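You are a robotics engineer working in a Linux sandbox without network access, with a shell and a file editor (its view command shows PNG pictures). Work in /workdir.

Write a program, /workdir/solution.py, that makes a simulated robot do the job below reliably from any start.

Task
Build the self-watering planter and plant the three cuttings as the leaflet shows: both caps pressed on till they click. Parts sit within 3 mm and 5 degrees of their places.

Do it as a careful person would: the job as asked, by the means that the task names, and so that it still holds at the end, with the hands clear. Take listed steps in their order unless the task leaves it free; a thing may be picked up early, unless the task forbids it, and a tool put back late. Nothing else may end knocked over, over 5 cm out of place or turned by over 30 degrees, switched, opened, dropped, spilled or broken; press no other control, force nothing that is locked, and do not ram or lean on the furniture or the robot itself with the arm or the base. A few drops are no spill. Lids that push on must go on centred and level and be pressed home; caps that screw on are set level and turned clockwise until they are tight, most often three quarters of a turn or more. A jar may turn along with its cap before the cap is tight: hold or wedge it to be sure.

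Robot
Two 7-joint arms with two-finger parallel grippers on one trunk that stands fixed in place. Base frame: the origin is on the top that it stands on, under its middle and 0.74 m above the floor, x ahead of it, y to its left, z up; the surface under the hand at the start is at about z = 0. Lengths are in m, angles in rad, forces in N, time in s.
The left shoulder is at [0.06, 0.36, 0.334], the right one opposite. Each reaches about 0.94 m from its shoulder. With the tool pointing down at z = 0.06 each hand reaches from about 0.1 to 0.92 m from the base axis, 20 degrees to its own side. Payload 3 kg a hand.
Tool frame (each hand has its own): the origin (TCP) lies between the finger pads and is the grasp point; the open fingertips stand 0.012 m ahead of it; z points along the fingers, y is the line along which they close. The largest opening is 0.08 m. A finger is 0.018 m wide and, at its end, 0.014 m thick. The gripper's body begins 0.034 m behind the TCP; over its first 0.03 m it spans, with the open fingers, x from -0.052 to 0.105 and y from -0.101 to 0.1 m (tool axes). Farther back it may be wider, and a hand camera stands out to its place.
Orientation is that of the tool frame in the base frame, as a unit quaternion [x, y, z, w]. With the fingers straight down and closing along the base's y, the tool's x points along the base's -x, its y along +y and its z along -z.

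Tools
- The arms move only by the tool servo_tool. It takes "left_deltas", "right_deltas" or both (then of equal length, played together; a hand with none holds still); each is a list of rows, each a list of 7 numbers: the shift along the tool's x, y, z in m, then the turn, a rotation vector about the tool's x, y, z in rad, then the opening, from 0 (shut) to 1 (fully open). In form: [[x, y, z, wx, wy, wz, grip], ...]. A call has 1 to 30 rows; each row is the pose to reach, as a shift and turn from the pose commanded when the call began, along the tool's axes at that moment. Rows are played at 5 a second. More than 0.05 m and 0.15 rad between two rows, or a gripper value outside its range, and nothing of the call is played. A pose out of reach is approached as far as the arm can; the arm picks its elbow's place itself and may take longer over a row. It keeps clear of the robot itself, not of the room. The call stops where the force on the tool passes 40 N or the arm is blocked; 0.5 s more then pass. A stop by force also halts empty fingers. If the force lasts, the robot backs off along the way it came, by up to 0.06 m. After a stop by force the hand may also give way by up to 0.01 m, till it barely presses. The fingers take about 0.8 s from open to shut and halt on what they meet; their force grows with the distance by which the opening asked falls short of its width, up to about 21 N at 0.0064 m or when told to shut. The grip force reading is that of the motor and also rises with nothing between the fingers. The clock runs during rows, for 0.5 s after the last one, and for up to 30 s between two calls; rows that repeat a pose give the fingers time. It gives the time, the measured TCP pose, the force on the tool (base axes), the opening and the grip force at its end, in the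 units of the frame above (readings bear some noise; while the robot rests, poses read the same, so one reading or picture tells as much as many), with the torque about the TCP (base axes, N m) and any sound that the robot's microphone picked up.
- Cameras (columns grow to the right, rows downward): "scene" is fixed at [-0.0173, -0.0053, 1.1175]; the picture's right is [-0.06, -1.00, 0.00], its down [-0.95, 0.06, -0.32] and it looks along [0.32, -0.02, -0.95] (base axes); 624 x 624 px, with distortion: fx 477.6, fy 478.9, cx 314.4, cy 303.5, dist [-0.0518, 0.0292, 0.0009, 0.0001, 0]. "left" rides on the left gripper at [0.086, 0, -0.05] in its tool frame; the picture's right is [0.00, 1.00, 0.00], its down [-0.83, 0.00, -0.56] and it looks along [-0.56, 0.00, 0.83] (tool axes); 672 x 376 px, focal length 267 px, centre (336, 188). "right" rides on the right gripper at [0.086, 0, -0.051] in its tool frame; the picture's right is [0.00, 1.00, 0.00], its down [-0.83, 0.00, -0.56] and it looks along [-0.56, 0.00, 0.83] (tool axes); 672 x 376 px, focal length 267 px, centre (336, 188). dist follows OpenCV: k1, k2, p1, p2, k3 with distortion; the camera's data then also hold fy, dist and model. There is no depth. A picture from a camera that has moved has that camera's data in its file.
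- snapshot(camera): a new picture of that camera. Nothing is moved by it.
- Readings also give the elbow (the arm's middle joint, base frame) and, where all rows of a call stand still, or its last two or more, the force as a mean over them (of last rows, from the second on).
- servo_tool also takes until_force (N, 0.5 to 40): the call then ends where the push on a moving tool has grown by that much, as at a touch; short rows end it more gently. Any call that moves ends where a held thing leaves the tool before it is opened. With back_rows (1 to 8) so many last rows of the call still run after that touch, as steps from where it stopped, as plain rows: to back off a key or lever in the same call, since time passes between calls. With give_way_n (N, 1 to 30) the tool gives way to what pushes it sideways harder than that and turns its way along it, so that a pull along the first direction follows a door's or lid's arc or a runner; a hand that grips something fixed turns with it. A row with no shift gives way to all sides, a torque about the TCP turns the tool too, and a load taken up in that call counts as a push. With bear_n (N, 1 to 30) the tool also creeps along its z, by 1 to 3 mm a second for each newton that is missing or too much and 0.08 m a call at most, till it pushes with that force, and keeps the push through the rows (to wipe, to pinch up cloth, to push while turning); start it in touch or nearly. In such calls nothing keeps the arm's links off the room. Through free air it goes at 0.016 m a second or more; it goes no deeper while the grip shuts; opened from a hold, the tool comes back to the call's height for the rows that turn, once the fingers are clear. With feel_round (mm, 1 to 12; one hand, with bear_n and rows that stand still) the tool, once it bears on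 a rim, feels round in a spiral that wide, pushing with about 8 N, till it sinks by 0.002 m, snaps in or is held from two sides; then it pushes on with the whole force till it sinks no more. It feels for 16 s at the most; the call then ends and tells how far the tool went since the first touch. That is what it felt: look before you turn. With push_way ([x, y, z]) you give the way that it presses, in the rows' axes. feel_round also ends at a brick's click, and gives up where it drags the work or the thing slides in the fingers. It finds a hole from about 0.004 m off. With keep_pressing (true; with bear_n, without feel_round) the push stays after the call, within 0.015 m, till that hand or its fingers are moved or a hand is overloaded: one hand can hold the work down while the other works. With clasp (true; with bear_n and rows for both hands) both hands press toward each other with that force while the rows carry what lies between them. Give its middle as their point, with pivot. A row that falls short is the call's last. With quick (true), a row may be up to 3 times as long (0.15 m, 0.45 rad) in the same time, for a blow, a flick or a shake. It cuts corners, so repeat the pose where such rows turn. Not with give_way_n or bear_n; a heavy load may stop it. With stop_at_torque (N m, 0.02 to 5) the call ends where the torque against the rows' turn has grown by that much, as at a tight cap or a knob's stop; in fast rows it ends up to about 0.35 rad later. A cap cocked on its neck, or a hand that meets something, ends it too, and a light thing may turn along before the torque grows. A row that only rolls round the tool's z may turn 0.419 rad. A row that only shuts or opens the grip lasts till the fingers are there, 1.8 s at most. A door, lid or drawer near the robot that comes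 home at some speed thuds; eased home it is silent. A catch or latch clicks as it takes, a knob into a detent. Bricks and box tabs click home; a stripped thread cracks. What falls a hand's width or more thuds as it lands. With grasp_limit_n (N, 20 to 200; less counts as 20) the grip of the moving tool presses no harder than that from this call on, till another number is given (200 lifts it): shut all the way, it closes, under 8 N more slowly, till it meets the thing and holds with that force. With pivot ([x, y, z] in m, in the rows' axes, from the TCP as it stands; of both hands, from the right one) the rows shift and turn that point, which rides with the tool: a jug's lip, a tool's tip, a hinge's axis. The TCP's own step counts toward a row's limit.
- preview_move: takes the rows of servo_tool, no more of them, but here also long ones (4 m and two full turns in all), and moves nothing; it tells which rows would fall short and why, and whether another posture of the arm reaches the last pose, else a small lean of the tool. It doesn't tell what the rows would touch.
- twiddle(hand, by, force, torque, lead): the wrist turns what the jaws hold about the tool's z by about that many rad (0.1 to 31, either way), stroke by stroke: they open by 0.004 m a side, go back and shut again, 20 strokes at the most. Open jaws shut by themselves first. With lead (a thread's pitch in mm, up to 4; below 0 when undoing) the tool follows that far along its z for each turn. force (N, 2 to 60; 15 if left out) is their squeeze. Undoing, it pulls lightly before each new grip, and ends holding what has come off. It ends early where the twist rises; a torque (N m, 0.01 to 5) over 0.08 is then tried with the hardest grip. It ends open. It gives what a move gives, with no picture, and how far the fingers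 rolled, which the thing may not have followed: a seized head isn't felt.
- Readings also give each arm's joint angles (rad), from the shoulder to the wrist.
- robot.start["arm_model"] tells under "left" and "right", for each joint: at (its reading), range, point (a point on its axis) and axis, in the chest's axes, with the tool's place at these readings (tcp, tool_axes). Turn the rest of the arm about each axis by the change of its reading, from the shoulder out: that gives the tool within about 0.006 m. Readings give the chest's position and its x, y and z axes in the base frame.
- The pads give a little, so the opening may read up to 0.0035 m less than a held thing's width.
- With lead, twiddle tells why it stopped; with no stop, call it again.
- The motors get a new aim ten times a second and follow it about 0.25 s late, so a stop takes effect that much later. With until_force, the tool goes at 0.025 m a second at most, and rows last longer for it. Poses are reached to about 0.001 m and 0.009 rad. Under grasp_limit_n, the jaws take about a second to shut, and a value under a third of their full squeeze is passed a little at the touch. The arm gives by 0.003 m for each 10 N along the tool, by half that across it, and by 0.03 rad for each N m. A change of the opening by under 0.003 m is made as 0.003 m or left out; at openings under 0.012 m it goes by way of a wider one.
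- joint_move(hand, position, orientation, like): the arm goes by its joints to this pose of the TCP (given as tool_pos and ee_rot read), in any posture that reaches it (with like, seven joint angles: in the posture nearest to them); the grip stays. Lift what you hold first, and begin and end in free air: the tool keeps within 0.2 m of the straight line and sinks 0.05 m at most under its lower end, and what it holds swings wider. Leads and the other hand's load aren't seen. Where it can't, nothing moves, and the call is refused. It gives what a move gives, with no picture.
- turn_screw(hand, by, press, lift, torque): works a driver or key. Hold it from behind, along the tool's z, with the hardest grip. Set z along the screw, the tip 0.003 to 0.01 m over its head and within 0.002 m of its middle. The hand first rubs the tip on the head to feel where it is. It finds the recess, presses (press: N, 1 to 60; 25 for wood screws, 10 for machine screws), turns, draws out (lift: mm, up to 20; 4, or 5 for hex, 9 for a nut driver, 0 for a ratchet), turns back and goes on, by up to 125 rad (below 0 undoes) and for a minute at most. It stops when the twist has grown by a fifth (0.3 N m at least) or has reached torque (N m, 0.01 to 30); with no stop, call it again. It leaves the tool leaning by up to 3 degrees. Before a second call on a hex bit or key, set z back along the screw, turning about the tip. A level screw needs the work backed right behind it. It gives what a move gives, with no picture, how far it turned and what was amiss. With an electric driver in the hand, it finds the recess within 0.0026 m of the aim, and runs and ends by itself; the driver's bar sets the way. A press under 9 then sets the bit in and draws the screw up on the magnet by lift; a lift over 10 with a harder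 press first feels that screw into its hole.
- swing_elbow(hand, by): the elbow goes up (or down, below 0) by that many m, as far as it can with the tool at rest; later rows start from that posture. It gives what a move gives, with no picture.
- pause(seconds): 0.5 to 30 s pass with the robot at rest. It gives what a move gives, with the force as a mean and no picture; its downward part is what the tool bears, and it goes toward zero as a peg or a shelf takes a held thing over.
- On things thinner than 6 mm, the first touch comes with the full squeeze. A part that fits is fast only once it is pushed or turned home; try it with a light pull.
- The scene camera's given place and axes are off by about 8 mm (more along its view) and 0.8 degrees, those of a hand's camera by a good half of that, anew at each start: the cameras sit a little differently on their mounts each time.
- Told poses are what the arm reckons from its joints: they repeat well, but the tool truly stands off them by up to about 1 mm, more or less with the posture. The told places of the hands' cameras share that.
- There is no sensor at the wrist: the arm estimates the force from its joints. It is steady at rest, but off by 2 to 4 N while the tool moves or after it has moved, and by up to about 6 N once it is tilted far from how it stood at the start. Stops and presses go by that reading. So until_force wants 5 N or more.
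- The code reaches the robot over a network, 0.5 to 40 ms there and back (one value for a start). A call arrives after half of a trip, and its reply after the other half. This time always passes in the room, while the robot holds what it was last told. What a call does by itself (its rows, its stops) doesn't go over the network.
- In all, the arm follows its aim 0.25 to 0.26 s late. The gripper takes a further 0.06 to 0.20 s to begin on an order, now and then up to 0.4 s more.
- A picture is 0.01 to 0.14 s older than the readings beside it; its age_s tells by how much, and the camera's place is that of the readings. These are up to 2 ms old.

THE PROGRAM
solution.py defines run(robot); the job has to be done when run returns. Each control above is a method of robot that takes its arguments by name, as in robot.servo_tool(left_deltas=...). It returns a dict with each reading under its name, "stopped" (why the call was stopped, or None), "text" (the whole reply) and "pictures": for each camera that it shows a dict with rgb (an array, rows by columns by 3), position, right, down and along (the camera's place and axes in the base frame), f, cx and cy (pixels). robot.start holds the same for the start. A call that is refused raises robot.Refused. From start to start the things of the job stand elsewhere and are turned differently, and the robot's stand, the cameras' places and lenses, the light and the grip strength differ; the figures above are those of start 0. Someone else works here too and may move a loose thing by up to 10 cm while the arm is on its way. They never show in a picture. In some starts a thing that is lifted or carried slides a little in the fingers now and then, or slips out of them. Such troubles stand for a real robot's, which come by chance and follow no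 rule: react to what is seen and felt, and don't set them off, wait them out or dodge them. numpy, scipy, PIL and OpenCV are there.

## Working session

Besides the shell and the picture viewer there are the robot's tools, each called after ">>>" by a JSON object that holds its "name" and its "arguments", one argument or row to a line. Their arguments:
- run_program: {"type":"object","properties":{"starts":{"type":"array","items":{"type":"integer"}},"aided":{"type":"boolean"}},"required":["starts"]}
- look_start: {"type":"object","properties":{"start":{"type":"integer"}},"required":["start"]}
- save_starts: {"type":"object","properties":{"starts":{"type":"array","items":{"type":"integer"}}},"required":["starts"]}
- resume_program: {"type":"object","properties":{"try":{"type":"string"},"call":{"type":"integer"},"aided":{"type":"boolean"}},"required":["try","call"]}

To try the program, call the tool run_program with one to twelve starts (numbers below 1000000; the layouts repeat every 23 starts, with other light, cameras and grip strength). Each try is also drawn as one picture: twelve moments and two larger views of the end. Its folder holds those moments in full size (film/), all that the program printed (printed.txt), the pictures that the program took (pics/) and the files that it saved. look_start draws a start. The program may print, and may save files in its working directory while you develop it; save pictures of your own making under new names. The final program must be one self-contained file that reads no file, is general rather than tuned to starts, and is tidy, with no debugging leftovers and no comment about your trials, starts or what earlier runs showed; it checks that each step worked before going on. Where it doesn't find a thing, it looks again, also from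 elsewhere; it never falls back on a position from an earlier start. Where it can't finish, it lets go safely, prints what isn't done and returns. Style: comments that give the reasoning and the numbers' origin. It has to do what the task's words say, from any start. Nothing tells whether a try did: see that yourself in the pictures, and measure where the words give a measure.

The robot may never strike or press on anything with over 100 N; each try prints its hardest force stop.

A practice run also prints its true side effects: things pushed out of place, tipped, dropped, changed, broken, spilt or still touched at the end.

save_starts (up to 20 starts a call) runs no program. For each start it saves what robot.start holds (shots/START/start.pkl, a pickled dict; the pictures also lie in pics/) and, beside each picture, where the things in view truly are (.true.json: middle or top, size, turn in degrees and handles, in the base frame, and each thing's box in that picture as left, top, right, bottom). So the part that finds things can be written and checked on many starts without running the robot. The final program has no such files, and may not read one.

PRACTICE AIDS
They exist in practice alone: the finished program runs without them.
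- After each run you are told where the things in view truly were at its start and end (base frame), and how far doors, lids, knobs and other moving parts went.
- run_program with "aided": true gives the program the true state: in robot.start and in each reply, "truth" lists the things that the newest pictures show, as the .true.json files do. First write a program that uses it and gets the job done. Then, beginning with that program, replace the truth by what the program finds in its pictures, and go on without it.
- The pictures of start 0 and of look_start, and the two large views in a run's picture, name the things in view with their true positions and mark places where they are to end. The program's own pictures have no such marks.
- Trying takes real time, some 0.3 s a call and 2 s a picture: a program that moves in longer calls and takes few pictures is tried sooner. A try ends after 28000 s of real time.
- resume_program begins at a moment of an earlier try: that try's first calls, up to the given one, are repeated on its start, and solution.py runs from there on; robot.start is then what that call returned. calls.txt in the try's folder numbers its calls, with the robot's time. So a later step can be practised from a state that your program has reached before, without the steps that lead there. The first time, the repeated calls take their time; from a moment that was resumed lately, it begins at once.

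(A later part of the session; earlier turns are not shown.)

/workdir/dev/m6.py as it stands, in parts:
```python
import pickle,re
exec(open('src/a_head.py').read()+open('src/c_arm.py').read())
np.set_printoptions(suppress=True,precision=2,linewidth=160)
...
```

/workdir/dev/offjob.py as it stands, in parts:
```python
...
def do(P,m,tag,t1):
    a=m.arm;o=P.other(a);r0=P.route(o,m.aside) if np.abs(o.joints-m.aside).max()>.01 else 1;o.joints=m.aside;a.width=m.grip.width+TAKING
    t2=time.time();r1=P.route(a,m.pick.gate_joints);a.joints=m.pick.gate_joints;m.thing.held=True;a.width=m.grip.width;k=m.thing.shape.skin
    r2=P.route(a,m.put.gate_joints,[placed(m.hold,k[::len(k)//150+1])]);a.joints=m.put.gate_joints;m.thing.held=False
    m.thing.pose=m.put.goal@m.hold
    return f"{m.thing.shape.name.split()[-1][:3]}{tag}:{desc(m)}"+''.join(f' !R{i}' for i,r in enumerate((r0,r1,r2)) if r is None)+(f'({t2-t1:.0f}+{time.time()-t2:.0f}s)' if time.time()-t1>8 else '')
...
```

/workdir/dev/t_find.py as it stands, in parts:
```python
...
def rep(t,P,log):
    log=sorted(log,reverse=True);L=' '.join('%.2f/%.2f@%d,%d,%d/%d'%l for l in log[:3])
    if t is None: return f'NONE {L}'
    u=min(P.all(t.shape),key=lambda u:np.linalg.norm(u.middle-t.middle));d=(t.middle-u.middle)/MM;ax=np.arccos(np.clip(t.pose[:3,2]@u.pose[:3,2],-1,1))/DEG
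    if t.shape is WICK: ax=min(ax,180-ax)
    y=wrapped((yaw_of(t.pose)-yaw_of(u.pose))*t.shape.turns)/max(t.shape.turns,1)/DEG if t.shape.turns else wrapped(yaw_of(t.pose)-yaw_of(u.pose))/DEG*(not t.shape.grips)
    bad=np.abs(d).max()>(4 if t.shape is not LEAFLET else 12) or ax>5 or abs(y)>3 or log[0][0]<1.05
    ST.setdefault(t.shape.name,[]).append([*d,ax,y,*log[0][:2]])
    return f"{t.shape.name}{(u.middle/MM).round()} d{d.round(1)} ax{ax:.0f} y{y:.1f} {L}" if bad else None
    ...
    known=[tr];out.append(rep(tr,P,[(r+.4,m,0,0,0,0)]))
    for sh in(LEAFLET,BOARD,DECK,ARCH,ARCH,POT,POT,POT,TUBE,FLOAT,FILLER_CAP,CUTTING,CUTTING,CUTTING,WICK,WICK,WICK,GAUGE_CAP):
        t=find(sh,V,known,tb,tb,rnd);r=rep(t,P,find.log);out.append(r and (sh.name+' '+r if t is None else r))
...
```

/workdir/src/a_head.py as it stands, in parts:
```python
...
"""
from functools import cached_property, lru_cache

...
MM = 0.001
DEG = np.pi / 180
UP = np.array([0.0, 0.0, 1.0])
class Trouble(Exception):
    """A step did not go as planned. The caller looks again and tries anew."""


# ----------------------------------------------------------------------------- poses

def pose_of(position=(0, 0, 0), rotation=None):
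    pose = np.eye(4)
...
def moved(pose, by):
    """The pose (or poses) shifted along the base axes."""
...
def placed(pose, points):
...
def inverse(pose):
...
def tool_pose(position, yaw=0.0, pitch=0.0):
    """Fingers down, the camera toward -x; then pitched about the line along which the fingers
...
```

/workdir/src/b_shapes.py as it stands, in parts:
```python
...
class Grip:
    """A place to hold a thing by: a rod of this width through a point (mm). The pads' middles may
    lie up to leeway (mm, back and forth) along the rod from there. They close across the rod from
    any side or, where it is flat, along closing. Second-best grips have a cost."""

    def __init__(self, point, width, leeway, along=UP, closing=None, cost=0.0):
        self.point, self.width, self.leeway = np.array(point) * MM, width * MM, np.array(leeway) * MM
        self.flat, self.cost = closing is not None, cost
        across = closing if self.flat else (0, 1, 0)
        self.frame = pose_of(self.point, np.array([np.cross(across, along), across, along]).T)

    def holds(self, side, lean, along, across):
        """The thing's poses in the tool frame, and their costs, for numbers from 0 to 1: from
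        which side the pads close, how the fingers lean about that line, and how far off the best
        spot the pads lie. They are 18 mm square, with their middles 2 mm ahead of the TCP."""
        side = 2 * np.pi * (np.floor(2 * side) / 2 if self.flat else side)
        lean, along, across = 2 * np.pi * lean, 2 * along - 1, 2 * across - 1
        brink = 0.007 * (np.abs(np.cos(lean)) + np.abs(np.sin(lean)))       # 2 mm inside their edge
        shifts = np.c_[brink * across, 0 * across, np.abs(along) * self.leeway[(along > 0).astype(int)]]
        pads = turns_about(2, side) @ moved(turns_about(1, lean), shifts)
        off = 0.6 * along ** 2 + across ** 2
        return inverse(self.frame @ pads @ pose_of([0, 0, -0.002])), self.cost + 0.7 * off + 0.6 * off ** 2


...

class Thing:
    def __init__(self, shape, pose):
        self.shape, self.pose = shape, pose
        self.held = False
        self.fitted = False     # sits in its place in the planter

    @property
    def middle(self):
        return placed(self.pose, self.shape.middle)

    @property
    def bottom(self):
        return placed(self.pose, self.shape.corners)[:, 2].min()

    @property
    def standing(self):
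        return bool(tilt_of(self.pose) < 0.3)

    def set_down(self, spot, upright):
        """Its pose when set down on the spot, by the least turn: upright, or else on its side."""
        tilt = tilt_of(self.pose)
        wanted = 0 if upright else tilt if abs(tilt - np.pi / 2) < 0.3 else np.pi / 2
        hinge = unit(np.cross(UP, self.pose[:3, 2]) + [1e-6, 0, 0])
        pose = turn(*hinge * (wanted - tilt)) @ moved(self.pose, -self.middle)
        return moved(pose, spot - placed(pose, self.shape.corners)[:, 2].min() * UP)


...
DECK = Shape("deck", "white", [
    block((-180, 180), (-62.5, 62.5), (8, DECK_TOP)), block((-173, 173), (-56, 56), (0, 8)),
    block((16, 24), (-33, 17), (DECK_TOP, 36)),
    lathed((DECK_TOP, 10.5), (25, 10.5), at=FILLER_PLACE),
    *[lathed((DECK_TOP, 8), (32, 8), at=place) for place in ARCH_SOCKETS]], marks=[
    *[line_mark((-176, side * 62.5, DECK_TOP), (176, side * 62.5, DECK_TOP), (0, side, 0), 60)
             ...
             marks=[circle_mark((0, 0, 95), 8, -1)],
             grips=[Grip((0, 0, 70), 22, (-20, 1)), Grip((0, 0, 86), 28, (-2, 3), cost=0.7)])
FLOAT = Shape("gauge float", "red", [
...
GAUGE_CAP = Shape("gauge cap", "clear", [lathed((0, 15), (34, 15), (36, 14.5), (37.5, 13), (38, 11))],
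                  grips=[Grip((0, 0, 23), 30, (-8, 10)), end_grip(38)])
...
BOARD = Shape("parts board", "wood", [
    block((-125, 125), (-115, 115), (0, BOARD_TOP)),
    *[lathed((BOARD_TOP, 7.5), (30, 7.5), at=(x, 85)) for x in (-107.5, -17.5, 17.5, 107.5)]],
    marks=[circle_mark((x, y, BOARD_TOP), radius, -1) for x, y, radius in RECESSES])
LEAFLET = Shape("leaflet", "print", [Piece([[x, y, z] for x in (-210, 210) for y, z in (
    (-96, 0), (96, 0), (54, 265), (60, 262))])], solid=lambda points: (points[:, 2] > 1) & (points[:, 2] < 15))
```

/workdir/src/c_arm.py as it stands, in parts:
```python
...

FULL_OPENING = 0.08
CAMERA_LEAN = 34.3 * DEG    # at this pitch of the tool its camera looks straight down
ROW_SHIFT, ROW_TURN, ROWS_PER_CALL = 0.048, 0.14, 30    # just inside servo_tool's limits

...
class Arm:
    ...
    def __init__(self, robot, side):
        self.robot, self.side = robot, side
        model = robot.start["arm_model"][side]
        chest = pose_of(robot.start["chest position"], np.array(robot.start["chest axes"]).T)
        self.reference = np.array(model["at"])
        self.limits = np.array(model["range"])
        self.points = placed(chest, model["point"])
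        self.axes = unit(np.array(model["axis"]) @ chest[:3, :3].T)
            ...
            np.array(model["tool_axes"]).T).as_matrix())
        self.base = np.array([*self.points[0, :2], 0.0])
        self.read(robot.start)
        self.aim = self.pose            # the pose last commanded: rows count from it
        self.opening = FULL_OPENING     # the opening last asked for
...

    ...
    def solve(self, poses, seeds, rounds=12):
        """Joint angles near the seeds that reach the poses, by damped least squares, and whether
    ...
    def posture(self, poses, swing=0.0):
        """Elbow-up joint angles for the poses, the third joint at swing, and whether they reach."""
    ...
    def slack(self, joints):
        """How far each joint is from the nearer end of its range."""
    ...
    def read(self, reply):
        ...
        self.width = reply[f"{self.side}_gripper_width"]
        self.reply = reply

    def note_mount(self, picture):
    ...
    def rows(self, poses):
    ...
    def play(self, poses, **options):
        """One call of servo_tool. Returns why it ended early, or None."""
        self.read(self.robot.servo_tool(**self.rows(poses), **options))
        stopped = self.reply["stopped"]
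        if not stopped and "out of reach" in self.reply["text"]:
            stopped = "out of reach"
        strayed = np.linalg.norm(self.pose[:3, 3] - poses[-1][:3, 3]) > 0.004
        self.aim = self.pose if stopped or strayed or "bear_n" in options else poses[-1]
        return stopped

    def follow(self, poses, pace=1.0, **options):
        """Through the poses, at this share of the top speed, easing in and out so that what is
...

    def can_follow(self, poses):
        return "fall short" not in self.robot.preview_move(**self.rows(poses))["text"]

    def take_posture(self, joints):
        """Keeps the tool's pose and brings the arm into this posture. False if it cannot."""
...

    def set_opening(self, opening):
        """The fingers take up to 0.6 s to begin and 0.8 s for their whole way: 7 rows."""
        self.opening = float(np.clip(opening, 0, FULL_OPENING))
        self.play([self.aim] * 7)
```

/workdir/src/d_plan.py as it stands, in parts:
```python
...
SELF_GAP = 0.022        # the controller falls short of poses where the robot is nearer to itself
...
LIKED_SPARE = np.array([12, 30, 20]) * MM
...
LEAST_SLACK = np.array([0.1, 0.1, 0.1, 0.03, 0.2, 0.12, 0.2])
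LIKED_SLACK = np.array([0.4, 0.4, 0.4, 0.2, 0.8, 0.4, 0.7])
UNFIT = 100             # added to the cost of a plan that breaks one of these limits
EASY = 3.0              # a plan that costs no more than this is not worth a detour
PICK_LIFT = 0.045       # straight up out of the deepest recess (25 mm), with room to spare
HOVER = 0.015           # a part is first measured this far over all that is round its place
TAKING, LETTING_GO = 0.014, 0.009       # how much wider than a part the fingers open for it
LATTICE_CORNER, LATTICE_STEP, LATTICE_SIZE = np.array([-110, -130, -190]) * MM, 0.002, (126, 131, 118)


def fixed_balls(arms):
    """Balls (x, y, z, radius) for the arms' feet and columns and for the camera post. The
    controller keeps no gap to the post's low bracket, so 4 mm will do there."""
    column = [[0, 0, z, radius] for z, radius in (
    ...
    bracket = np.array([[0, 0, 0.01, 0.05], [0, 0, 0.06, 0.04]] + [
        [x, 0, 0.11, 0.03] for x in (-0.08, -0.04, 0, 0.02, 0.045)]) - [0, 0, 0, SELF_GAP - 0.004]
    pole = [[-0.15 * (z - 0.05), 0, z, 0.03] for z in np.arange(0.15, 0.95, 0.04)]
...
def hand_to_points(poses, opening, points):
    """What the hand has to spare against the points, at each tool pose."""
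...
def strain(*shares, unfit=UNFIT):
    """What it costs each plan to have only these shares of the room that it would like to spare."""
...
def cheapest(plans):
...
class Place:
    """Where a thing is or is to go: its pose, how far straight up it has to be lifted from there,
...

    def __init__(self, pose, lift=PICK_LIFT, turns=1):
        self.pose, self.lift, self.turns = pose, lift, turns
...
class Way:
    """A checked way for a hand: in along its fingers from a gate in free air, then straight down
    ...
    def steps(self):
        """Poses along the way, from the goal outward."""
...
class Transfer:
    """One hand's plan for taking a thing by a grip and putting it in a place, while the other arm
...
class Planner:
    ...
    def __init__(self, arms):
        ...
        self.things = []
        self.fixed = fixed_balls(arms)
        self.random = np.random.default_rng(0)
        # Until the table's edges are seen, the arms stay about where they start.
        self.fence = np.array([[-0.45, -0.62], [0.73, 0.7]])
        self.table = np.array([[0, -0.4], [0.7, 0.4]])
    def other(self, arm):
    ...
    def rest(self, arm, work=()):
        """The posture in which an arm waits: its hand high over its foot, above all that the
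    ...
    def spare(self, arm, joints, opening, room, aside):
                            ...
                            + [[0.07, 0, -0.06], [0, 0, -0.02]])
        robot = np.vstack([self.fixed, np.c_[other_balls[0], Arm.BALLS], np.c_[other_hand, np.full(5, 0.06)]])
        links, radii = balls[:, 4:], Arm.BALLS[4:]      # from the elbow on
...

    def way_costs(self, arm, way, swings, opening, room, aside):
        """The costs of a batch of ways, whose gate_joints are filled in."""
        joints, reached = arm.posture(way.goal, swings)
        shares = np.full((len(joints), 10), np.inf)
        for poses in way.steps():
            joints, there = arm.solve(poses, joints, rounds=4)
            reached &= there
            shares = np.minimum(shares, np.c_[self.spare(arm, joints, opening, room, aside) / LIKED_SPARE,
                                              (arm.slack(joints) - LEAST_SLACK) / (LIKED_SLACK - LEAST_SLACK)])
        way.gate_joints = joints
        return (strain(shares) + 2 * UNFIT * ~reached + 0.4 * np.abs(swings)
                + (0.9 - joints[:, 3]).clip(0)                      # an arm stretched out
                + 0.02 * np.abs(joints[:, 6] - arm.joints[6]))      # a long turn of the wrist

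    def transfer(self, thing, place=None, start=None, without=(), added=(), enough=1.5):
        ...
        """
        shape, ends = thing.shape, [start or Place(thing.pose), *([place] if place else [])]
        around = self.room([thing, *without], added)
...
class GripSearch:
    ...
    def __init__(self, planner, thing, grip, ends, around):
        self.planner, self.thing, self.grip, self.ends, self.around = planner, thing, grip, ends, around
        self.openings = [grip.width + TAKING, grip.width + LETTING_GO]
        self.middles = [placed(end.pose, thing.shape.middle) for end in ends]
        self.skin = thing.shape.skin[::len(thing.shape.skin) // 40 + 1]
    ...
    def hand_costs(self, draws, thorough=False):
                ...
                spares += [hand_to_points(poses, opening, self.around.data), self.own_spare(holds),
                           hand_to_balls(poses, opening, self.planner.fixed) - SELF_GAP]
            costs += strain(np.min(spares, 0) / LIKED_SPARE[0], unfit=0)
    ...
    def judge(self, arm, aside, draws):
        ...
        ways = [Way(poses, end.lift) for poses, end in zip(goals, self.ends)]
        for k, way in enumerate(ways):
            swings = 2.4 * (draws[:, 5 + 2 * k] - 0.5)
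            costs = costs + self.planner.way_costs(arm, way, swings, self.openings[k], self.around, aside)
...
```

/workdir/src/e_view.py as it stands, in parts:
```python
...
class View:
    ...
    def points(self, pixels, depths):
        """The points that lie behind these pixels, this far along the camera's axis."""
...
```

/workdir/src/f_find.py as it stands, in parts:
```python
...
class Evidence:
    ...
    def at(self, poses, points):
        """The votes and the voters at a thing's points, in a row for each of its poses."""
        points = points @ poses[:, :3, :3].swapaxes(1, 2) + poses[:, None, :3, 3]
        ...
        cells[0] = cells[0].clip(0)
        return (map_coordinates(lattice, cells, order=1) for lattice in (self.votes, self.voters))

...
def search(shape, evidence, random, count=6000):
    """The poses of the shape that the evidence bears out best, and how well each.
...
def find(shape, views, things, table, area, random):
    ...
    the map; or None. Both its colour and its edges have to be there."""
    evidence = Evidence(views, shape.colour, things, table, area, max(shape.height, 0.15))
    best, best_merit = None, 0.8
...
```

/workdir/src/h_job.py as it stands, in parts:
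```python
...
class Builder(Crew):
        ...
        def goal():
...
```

```bash
cd /workdir; export OMP_NUM_THREADS=1 OPENBLAS_NUM_THREADS=1
python3 - <<'EOF'
p='src/b_shapes.py';s=open(p).read()
s=s.replace("solid=lambda points: (points[:, 2] > 1) & (points[:, 2] < 15))","solid=lambda points: (points[:, 1] < -50) & (np.abs(points[:, 2] - 10) < 9))")
open(p,'w').write(s)
p='src/f_find.py';s=open(p).read()
s=s.replace('''        """The votes and the voters at a thing's points, in a row for each of its poses."""''','''        """The votes and the voters at a thing's points, in a row for each of its poses. Outside
        the lattice all speaks against it."""''')
s=s.replace("return (map_coordinates(lattice, cells, order=1) for lattice in (self.votes, self.voters))","return map_coordinates(self.votes, cells, order=1, cval=-1), map_coordinates(self.voters, cells, order=1, cval=2)")
s=s.replace("max(shape.height, 0.15))","0.03 if shape is LEAFLET else max(shape.height + 0.02, 0.15))")
open(p,'w').write(s)
p='dev/t_find.py';s=open(p).read()
s=s.replace("or log[0][0]<1.05","or log[0][0]<1.2")
s=s.replace("bad=np.abs(d).max()>(4 if t.shape is not LEAFLET else 12) or ax>5 or","bad=np.abs(d).max()>(4 if t.shape not in(LEAFLET,GAUGE_CAP) else 12) or (ax>5 and t.shape is not GAUGE_CAP) or").replace("log[:3]","log[:2]")
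open(p,'w').write(s)
EOF
(./py dev/t_find.py 0 1 2 3 4 5 6 7 8 9 10 > /tmp/s1.txt 2>&1 &  ./py dev/t_find.py 11 12 13 14 15 16 17 18 19 20 21 22 > /tmp/s2.txt 2>&1; wait) > /dev/null 2>&1 &
sed -n 1,400p runs/014_start11/log.txt | grep -v "hold 0.50\|measure" | cut -c1-170 | head -70
```

```text
[69s #54] calib left (np.float64(0.9688552188552189), 1188) [ 4.1 -0.5 -0.9] [295.3  99.9   0. ]
[69s #54] calib right (np.float64(0.9557964970809008), 1199) [ 0.2 -1.2  2. ] [295.  100.7   0. ]
[69s #54] PLAN wick right [ 400. -425.   18.] p12y-56 p12y90 0.36 True
[90s #64]   width 11.10
[104s #72]   hold 3.00 0.90 61 [ 0.7 -0.1  2.5] [ 0.1 -1.9  0. ] err [0.7 0.2 0.5] tilt 2.9/0
[110s #77]   fed True [ 0.3 -0.3 11.1] [-1.8  0.6  0. ]
[113s #78]   felt [-0.2 -0.3  0.7] [-1.6  1.2  1.2]
[117s #82]   TRUE ([0.287, 0.215, 0.026], [0.008, 0.044], 0, -135.0)
[118s #83] PLAN wick right [431. -25.  18.] p12y151 p12y15 0.47 True
[133s #91]   width 11.10
[152s #103]   fed True [-0.1 -0.5  0.7] [-1.   0.4  0.6]
[156s #107]   TRUE ([0.287, 0.125, 0.026], [0.008, 0.044], 0, -60.0)
[158s #108] PLAN wick right [ 335. -448.   18.] p12y-23 p12y15 0.54 True
[176s #118]   width 11.10
[198s #132]   fed True [ 0.1  0.5 -0.2] [-0.7  0.   0.3]
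[202s #136]   TRUE ([0.287, 0.035, 0.026], [0.008, 0.044], 0, -90.0)
[203s #137] PLAN deck left [420. 405.  18.] p12y92 p12y0 0.62 True
[225s #148]   width 8.00
[237s #156]   hold 3.00 0.59 162 [ 1.1  0.  -0.1] [-0.1  1.  -0.3] err [-2.  -0.4  0.4] tilt 0.2/0 yaw -89.3/-90.0
[238s #158]   hold 3.00 0.58 163 [ 0.1  0.  -0. ] [0.  0.1 0.1] err [-1.5 -0.5  0.6] tilt 0.0/0 yaw -89.8/-90.0
[242s #162]   fed True [-1.2  0.5  3.9] [ 1.5  0.  -1.4]
[242s #163]   hold 3.00 0.64 162 [-0.1 -0.  -0.1] [-0.  -0.  -0.1] err [-1.9  0.1 -0.1] tilt 0.1/0 yaw -89.8/-90.0
[246s #166]   TRUE ([0.296, 0.101, 0.071], [0.053, 0.089], 0, -90.0)
[247s #167] PLAN filler cap left [411. 257.  10.] p-12y-151 p-12y-45 0.48 True
[266s #177]   width 30.40
[280s #188]   fed True [ 1.5 -0.6 12.6] [ 1.1 -0.6 -0.2]
[284s #189]   felt [ 0.  -1.   4.2] [0.4 0.  1.2]
[287s #191]   pressed 10 [ 0.  -1.3  3.8] [-1.1  1.9  9.8]  [-0.0091, -0.36, 0.6529]
left joints allow a turn about the tool's z of: [4.712, -2.793]
chest position: [-0.0001, -0.0, 0.3341]
chest axes: [[1.0, 0.0, 0.0001], [0.0, 1.0, 0.0], [-0.0001, 0.0, 1.0]]
[290s #192]   pressed 20 [-0.6 -0.8  2.7] [-3.   5.6 20.4] 0.36, 0.6529]
left joints allow a turn about the tool's z of: [4.712, -2.793]
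chest position: [-0.0002, -0.0, 0.3341]
chest axes: [[1.0, 0.0, 0.0002], [0.0, 1.0, 0.0], [-0.0002, 0.0, 1.0]]
heard: snap
[293s #193]   pressed 28 [-0.4 -1.   2.3] [-4.1  7.4 27.3]  [-0.0091, -0.36, 0.6529]
left joints allow a turn about the tool's z of: [4.712, -2.793]
chest position: [-0.0002, -0.0, 0.3341]
chest axes: [[1.0, 0.0, 0.0003], [0.0, 1.0, 0.0], [-0.0003, 0.0, 1.0]]
[297s #197]   TRUE ([0.324, -0.041, 0.077], [0.067, 0.087], 0, 120.0)
[298s #198] PLAN pot right [499. -85.  20.] p12y6 p12y90 0.48 True
[327s #211]   width 53.60
[346s #225]   fed True [0.4 0.9 1.7] [-1.  -0.3  0.5]
[350s #229]   TRUE ([0.289, 0.216, 0.06], [0.04, 0.08], 0, -105.0)
[351s #230] PLAN pot left [175.  42.  20.] p12y-12 p12y-75 0.59 True
[379s #243]   width 55.10
[398s #257]   fed True [ 0.6 -0.5  1.9] [ 0.   0.  -1.9]
[402s #261]   TRUE ([0.289, 0.125, 0.06], [0.04, 0.08], 0, -106.0)
[403s #262] PLAN pot left [425.  52.  20.] p-0y-153 p0y-75 0.50 True
[417s #270]   width 53.60
[434s #282]   fed True [-0.   0.5  1.7] [ 0.1  0.4 -0.3]
[438s #286]   TRUE ([0.288, 0.035, 0.06], [0.04, 0.08], 0, 90.0)
[439s #287] PLAN gauge tube right [ 505. -230.   48.] p-0y147 p-0y30 0.97 True
[465s #298]   width 26.40
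[493s #313]   fed True [0.6 0.1 2.7] [-0.1  0.2 -0.2]
[497s #317]   TRUE ([0.267, -0.041, 0.056], [0.008, 0.103], 0, 105.0)
[498s #318] PLAN gauge float left [ 235. -290.   58.] p24y-0 p24y165 1.23 True
[529s #331]   width 10.90
[561s #345]   fed True [ 1.  -0.8  3.9] [ 0.2 -0.1 -0.9]
[561s #346]   hold 3.00 1.00 13 [ 0.  -0.1 -0.3] [ 0.  -0.5  0. ] err [ 0.3 -0.7 -0.5] tilt 0.3/0
[566s #349]   TRUE ([0.268, -0.041, 0.065], [0.012, 0.117], 0, 75.0)
[567s #350] PLAN gauge cap left [324. 558.  15.] p48y155 p-42y-180 1.85 True
[593s #361]   width 29.20
[595s #363]   hold 3.00 0.87 75 [ 1.2  0.3 -1.3] [-0.2 -1.3  0.1] err [ 1.5 -0.2  2. ] tilt 88.7/90
[621s #376]   fed True [ 0.2 -0.6  5.5] [1.  2.  0.9]
[624s #378]   pressed 10 [ 1.4 -0.6  4.9] [ 0.3  2.3 10.6]  [-0.009, -0.3608, 0.653]
left joints allow a turn about the tool's z of: [1.047, -4.887]
chest position: [-0.0001, -0.0, 0.3341]
chest axes: [[1.0, 0.0, 0.0001], [0.0, 1.0, 0.0], [-0.0001, 0.0, 1.0]]
```

```bash
cd /workdir; cat /tmp/s1.txt /tmp/s2.txt | cut -c1-170
```

```text
0 67s 
1 69s leaflet[660. 148. 132.] d[-247.   487.7    0. ] ax0 y-15.1 1.55/0.62@412,635,132/0
   deck NONE 0.76/0.28@706,226,18/0 0.76/0.28@707,225,18/0
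   gauge cap[113. 641.  15.] d[ 5.9 -2.6  9.2] ax114 y-0.0 1.08/0.27@118,638,24/40 1.07/0.27@119,637,24/41
11 66s leaflet NONE 0.71/0.18@743,-177,132/0 0.69/0.17@779,190,132/0
   cutting[  57. -211.   60.] d[0.2 1.8 0. ] ax0 y82.8 1.50/0.34@57,-209,60/0 0.96/0.29@31,-246,15/99
12 73s leaflet[665. -30. 132.] d[-78.5 463.6   0. ] ax0 y-17.7 1.29/0.49@586,433,132/0
   deck[543. 412.  18.] d[  55.  -312.     8.9] ax9 y-160.0 1.07/0.41@597,99,26/9 1.05/0.41@597,105,18/0
   wick[ 256. -195.   17.] d[ 1.1 -2.   1.3] ax22 y-0.0 1.49/0.38@257,-197,18/153 1.44/0.38@256,-198,18/26
```

```bash
cd /workdir; pkill -f t_find.py; export OMP_NUM_THREADS=1 OPENBLAS_NUM_THREADS=1
python3 - <<'EOF'
p='src/b_shapes.py';s=open(p).read()
s=s.replace("solid=lambda points: (points[:, 1] < -50) & (np.abs(points[:, 2] - 10) < 9))","solid=lambda points: (points[:, 1] < 40) & (points[:, 2] < 5))")
s=s.replace('''    any side or, where it is flat, along closing. Second-best grips have a cost."""

    def __init__(self, point, width, leeway, along=UP, closing=None, cost=0.0):
        self.point, self.width, self.leeway = np.array(point) * MM, width * MM, np.array(leeway) * MM
''','''    any side or, where it is flat, along closing. On their way they may have to pass a wider spot.
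    Second-best grips have a cost."""

    def __init__(self, point, width, leeway, along=UP, closing=None, passing=0, cost=0.0):
        self.point, self.width, self.leeway = np.array(point) * MM, width * MM, np.array(leeway) * MM
        self.openings = max(width, passing) * MM + np.array([0.014, 0.009])     # to take, to let go
''')
s=s.replace("Grip((0, 0, 70), 22, (-20, 1))","Grip((0, 0, 70), 22, (-20, 1), passing=28)")
s=s.replace('''        self.fitted = False     # sits in its place in the planter
''','''        self.fitted = False     # sits in its place in the planter
        self.lift = PICK_LIFT   # how far straight up it has to be lifted from where it is
        self.sure = True        # its pose is known well enough to plan a grip
''')
s=s.replace('''class Thing:''','''PICK_LIFT = 0.045       # straight up out of the board's deepest hole (25 mm), with room to spare


class Thing:''')
open(p,'w').write(s)

p='src/d_plan.py';s=open(p).read()
s=s.replace('''PICK_LIFT = 0.045       # straight up out of the deepest recess (25 mm), with room to spare
''','').replace('''TAKING, LETTING_GO = 0.014, 0.009       # how much wider than a part the fingers open for it
''','')
s=s.replace('''def fixed_balls(arms):
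    """Balls (x, y, z, radius) for the arms' feet and columns and for the camera post. The
    controller keeps no gap to the post's low bracket, so 4 mm will do there."""''','''def fixed_balls(arms, bracket_less=0.0):
    """Balls (x, y, z, radius) for the arms' feet and columns, the camera post and its bracket."""''')
s=s.replace("- [0, 0, 0, SELF_GAP - 0.004]","- [0, 0, 0, bracket_less]")
s=s.replace('''        self.fixed = fixed_balls(arms)
''','''        self.fixed = fixed_balls(arms)
        # The controller keeps no gap to the post's low bracket, so 4 mm will do there.
        self.guarded = fixed_balls(arms, SELF_GAP - 0.004)
''')
s=s.replace("robot = np.vstack([self.fixed, ","robot = np.vstack([self.guarded, ").replace("opening, self.planner.fixed) - SELF_GAP","opening, self.planner.guarded) - SELF_GAP")
s=s.replace("[start or Place(thing.pose), ","[start or Place(thing.pose, thing.lift), ")
s=s.replace("        self.openings = [grip.width + TAKING, grip.width + LETTING_GO]\n","").replace("self.openings","self.grip.openings")
s=s.replace('''    def way_costs(self, arm, way, swings, opening, room, aside):
        """The costs of a batch of ways, whose gate_joints are filled in."""
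        joints, reached = arm.posture(way.goal, swings)
        shares = np.full((len(joints), 10), np.inf)
        for poses in way.steps():
            joints, there = arm.solve(poses, joints, rounds=4)
            reached &= there
            shares = np.minimum(shares, np.c_[self.spare(arm, joints, opening, room, aside) / LIKED_SPARE,
                                              (arm.slack(joints) - LEAST_SLACK) / (LIKED_SLACK - LEAST_SLACK)])
        way.gate_joints = joints
        return (strain(shares) + 2 * UNFIT * ~reached + 0.4 * np.abs(swings)
                + (0.9 - joints[:, 3]).clip(0)                      # an arm stretched out
                + 0.02 * np.abs(joints[:, 6] - arm.joints[6]))      # a long turn of the wrist
''','''    def path_costs(self, arm, path, swings, opening, room, aside):
        """The costs of a batch of short paths (a list of batches of tool poses), and the postures
        at their ends."""
        joints, reached = arm.posture(path[0], swings)
        shares = np.full((len(joints), 10), np.inf)
        for poses in path:
            joints, there = arm.solve(poses, joints, rounds=4)
            reached &= there
            shares = np.minimum(shares, np.c_[self.spare(arm, joints, opening, room, aside) / LIKED_SPARE,
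                                              (arm.slack(joints) - LEAST_SLACK) / (LIKED_SLACK - LEAST_SLACK)])
        return (strain(shares) + 2 * UNFIT * ~reached + 0.4 * np.abs(swings)
                + (0.9 - joints[:, 3]).clip(0)                              # an arm stretched out
                + 0.02 * np.abs(joints[:, 6] - arm.joints[6])), joints      # a long turn of the wrist

    def poke(self, thing):
        """The Transfer-like plan for pressing on the thing's top with shut, upright fingers."""
        top = placed(thing.pose, thing.shape.height * UP)
        way = Way(np.array([tool_pose(top + FINGERTIP * UP, yaw) for yaw in np.arange(36) * 10 * DEG]), 0.01)
        plans, room = [], self.room([thing])
        for arm in self.arms:
            aside = self.rest(self.other(arm), [top])
            costs, joints = self.path_costs(arm, way.steps(), 0.0, 0.0, room, aside)
            best = Way(way.goal[costs.argmin()], way.lift, joints[costs.argmin()])
            plans += [Transfer(thing, None, None, arm, aside, best, best, None, costs.min())] * bool(costs.min() < UNFIT)
        return cheapest(plans)
''')
s=s.replace('''            costs = costs + self.planner.way_costs(arm, way, swings, self.grip.openings[k], self.around, aside)
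''','''            more, way.gate_joints = self.planner.path_costs(arm, way.steps(), swings, opening, self.around, aside)
            # The empty hand passes the thing itself on its way in or out.
            passing = [inverse(way.goal @ holds) @ moved(way.goal, rise * UP) for rise in (0.012, 0.024, 0.04)]
            spare = hand_to_points(np.vstack(passing), opening, self.thing.shape.skin).reshape(3, -1).min(0)
            costs = costs + more + strain(spare / 0.002)
''').replace("        for k, way in enumerate(ways):\n            swings","        for k, (way, opening) in enumerate(zip(ways, self.grip.openings)):\n            swings")
s=s.replace('''    def __init__(self, pose, lift=PICK_LIFT, turns=1):''','''    def __init__(self, pose, lift=PICK_LIFT, turns=1):''')
open(p,'w').write(s)

p='src/c_arm.py';s=open(p).read()
s=s.replace("FULL_OPENING = 0.08\n","FULL_OPENING = 0.08\nFINGERTIP = 0.012           # ahead of the TCP\n")
s=s.replace('''        self.read(robot.start)
''','''        self.snapped = False            # a cap has been heard to snap
        self.read(robot.start)
''')
s=s.replace('''        self.reply = reply
''','''        self.snapped |= bool(re.search(r"heard:.*(snap|click)", reply["text"]))
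        self.reply = reply
''')
s=s.replace('''    def can_follow(self, poses):
        return "fall short" not in self.robot.preview_move(**self.rows(poses))["text"]

''','')
s=s.replace('''    def set_opening(self, opening):''','''    def set_opening(self, opening, **options):''').replace("self.play([self.aim] * 7)","self.play([self.aim] * 7, **options)")
s=s.replace('''        stopped = self.reply["stopped"]
        if not stopped and "out of reach" in self.reply["text"]:
            stopped = "out of reach"
''','''        stopped = self.reply["stopped"]
        if not stopped and "out of reach" in self.reply["text"]:
            stopped = "out of reach"
''')
s=s.replace('''        self.aim = self.pose if stopped or strayed or "bear_n" in options else poses[-1]
''','''        self.aim = self.pose if stopped or strayed or "bear_n" in options else poses[-1]
        if stopped and "left the tool" in stopped:
            raise Slip(f"a part slipped out of the {self.side} hand")
''')
open(p,'w').write(s)
p='src/a_head.py';s=open(p).read()
s=s.replace("from functools","import re\nfrom functools")
s=s.replace('''looks again and tries anew."""
''','''looks again and tries anew."""


class Slip(Trouble):
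    """The held thing has left the fingers."""
''')
open(p,'w').write(s)
p='dev/t_find.py';s=open(p).read()
s=s.replace("(LEAFLET,BOARD,DECK,","(BOARD,DECK,LEAFLET,")
open(p,'w').write(s)
p='dev/offjob.py';s=open(p).read()
s=s.replace("m.grip.width+TAKING","m.grip.openings[0]")
open(p,'w').write(s)
EOF
python3 -c "
import pickle;d=pickle.load(open('shots/0/start.pkl','rb'));print(d.keys())"
(./py dev/t_find.py 1 2 3 4 5 6 7 8 9 10 0 > /tmp/s1.txt 2>&1 &  ./py dev/t_find.py 11 12 13 14 15 16 17 18 19 20 21 22 > /tmp/s2.txt 2>&1; wait) > /dev/null 2>&1 &
grep -n "left the tool" -r runs/014_start11/log.txt | cut -c1-400; grep -c . runs/014_start11/calls.txt; tail -5 runs/014_start11/calls.txt | cut -c1-300
```

```text
dict_keys(['stopped', 'text', 'time_s', 'left_tool_pos', 'left_ee_rot', 'left_force', 'left_wrist_torque', 'left_gripper_width', 'left_finger_force', 'left_joint angles', 'left_elbow', 'right_tool_pos', 'right_ee_rot', 'right_force', 'right_wrist_torque', 'right_gripper_width', 'right_finger_force', 'right_joint angles', 'right_elbow', 'chest position', 'chest axes', 'pictures', 'arm_model'])
226:[824s #486] STOP servo_tool stopped in row 5 (left hand): the held thing left the tool; the commanded pose is now the measured one
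239:<run_path>.Trouble: the left hand was stopped: stopped in row 5 (left hand): the held thing left the tool; the commanded pose is now the measured one
486
482 816.3 s snapshot
483 817.4 s servo_tool
484 820.5 s servo_tool
485 822.8 s servo_tool
486 824.1 s servo_tool
```

```bash
cd /workdir; ls; ls src dev; wc -l src/*.py; echo; cat /tmp/s1.txt /tmp/s2.txt 2>/dev/null | head -80; ps aux | grep python | head
```

```text
build
dev
pics
py
runs
shots
solution.py
src
start0
tab.py
dev:
base.py
cal8.pkl
cal8b.pkl
colstat.py
crops.py
e1.py
e2.py
e3.py
e4.py
e5.py
hooks.py
kin.py
layouts.py
leafvol.py
load.py
m1.py
m2.py
m3.py
m4.py
m5.py
m6.py
mont.py
offjob.py
offline.py
oldviews.py
r_aided.py
r_survey.py
rv.py
show.py
study.py
t1.py
t2.py
t_cal.py
t_find.py
t_find0.py
t_ghost.py
truth.py
vis0.py
why.py

src:
a_head.py
b_shapes.py
c_arm.py
d_plan.py
e_view.py
f_find.py
g_crew.py
h_job.py
  108 src/a_head.py
  246 src/b_shapes.py
  206 src/c_arm.py
  482 src/d_plan.py
  261 src/e_view.py
  188 src/f_find.py
   52 src/g_crew.py
  161 src/h_job.py
 1704 total

agent     4406  0.0  0.0   4320  2700 ?        S    00:23   0:00 grep python
```

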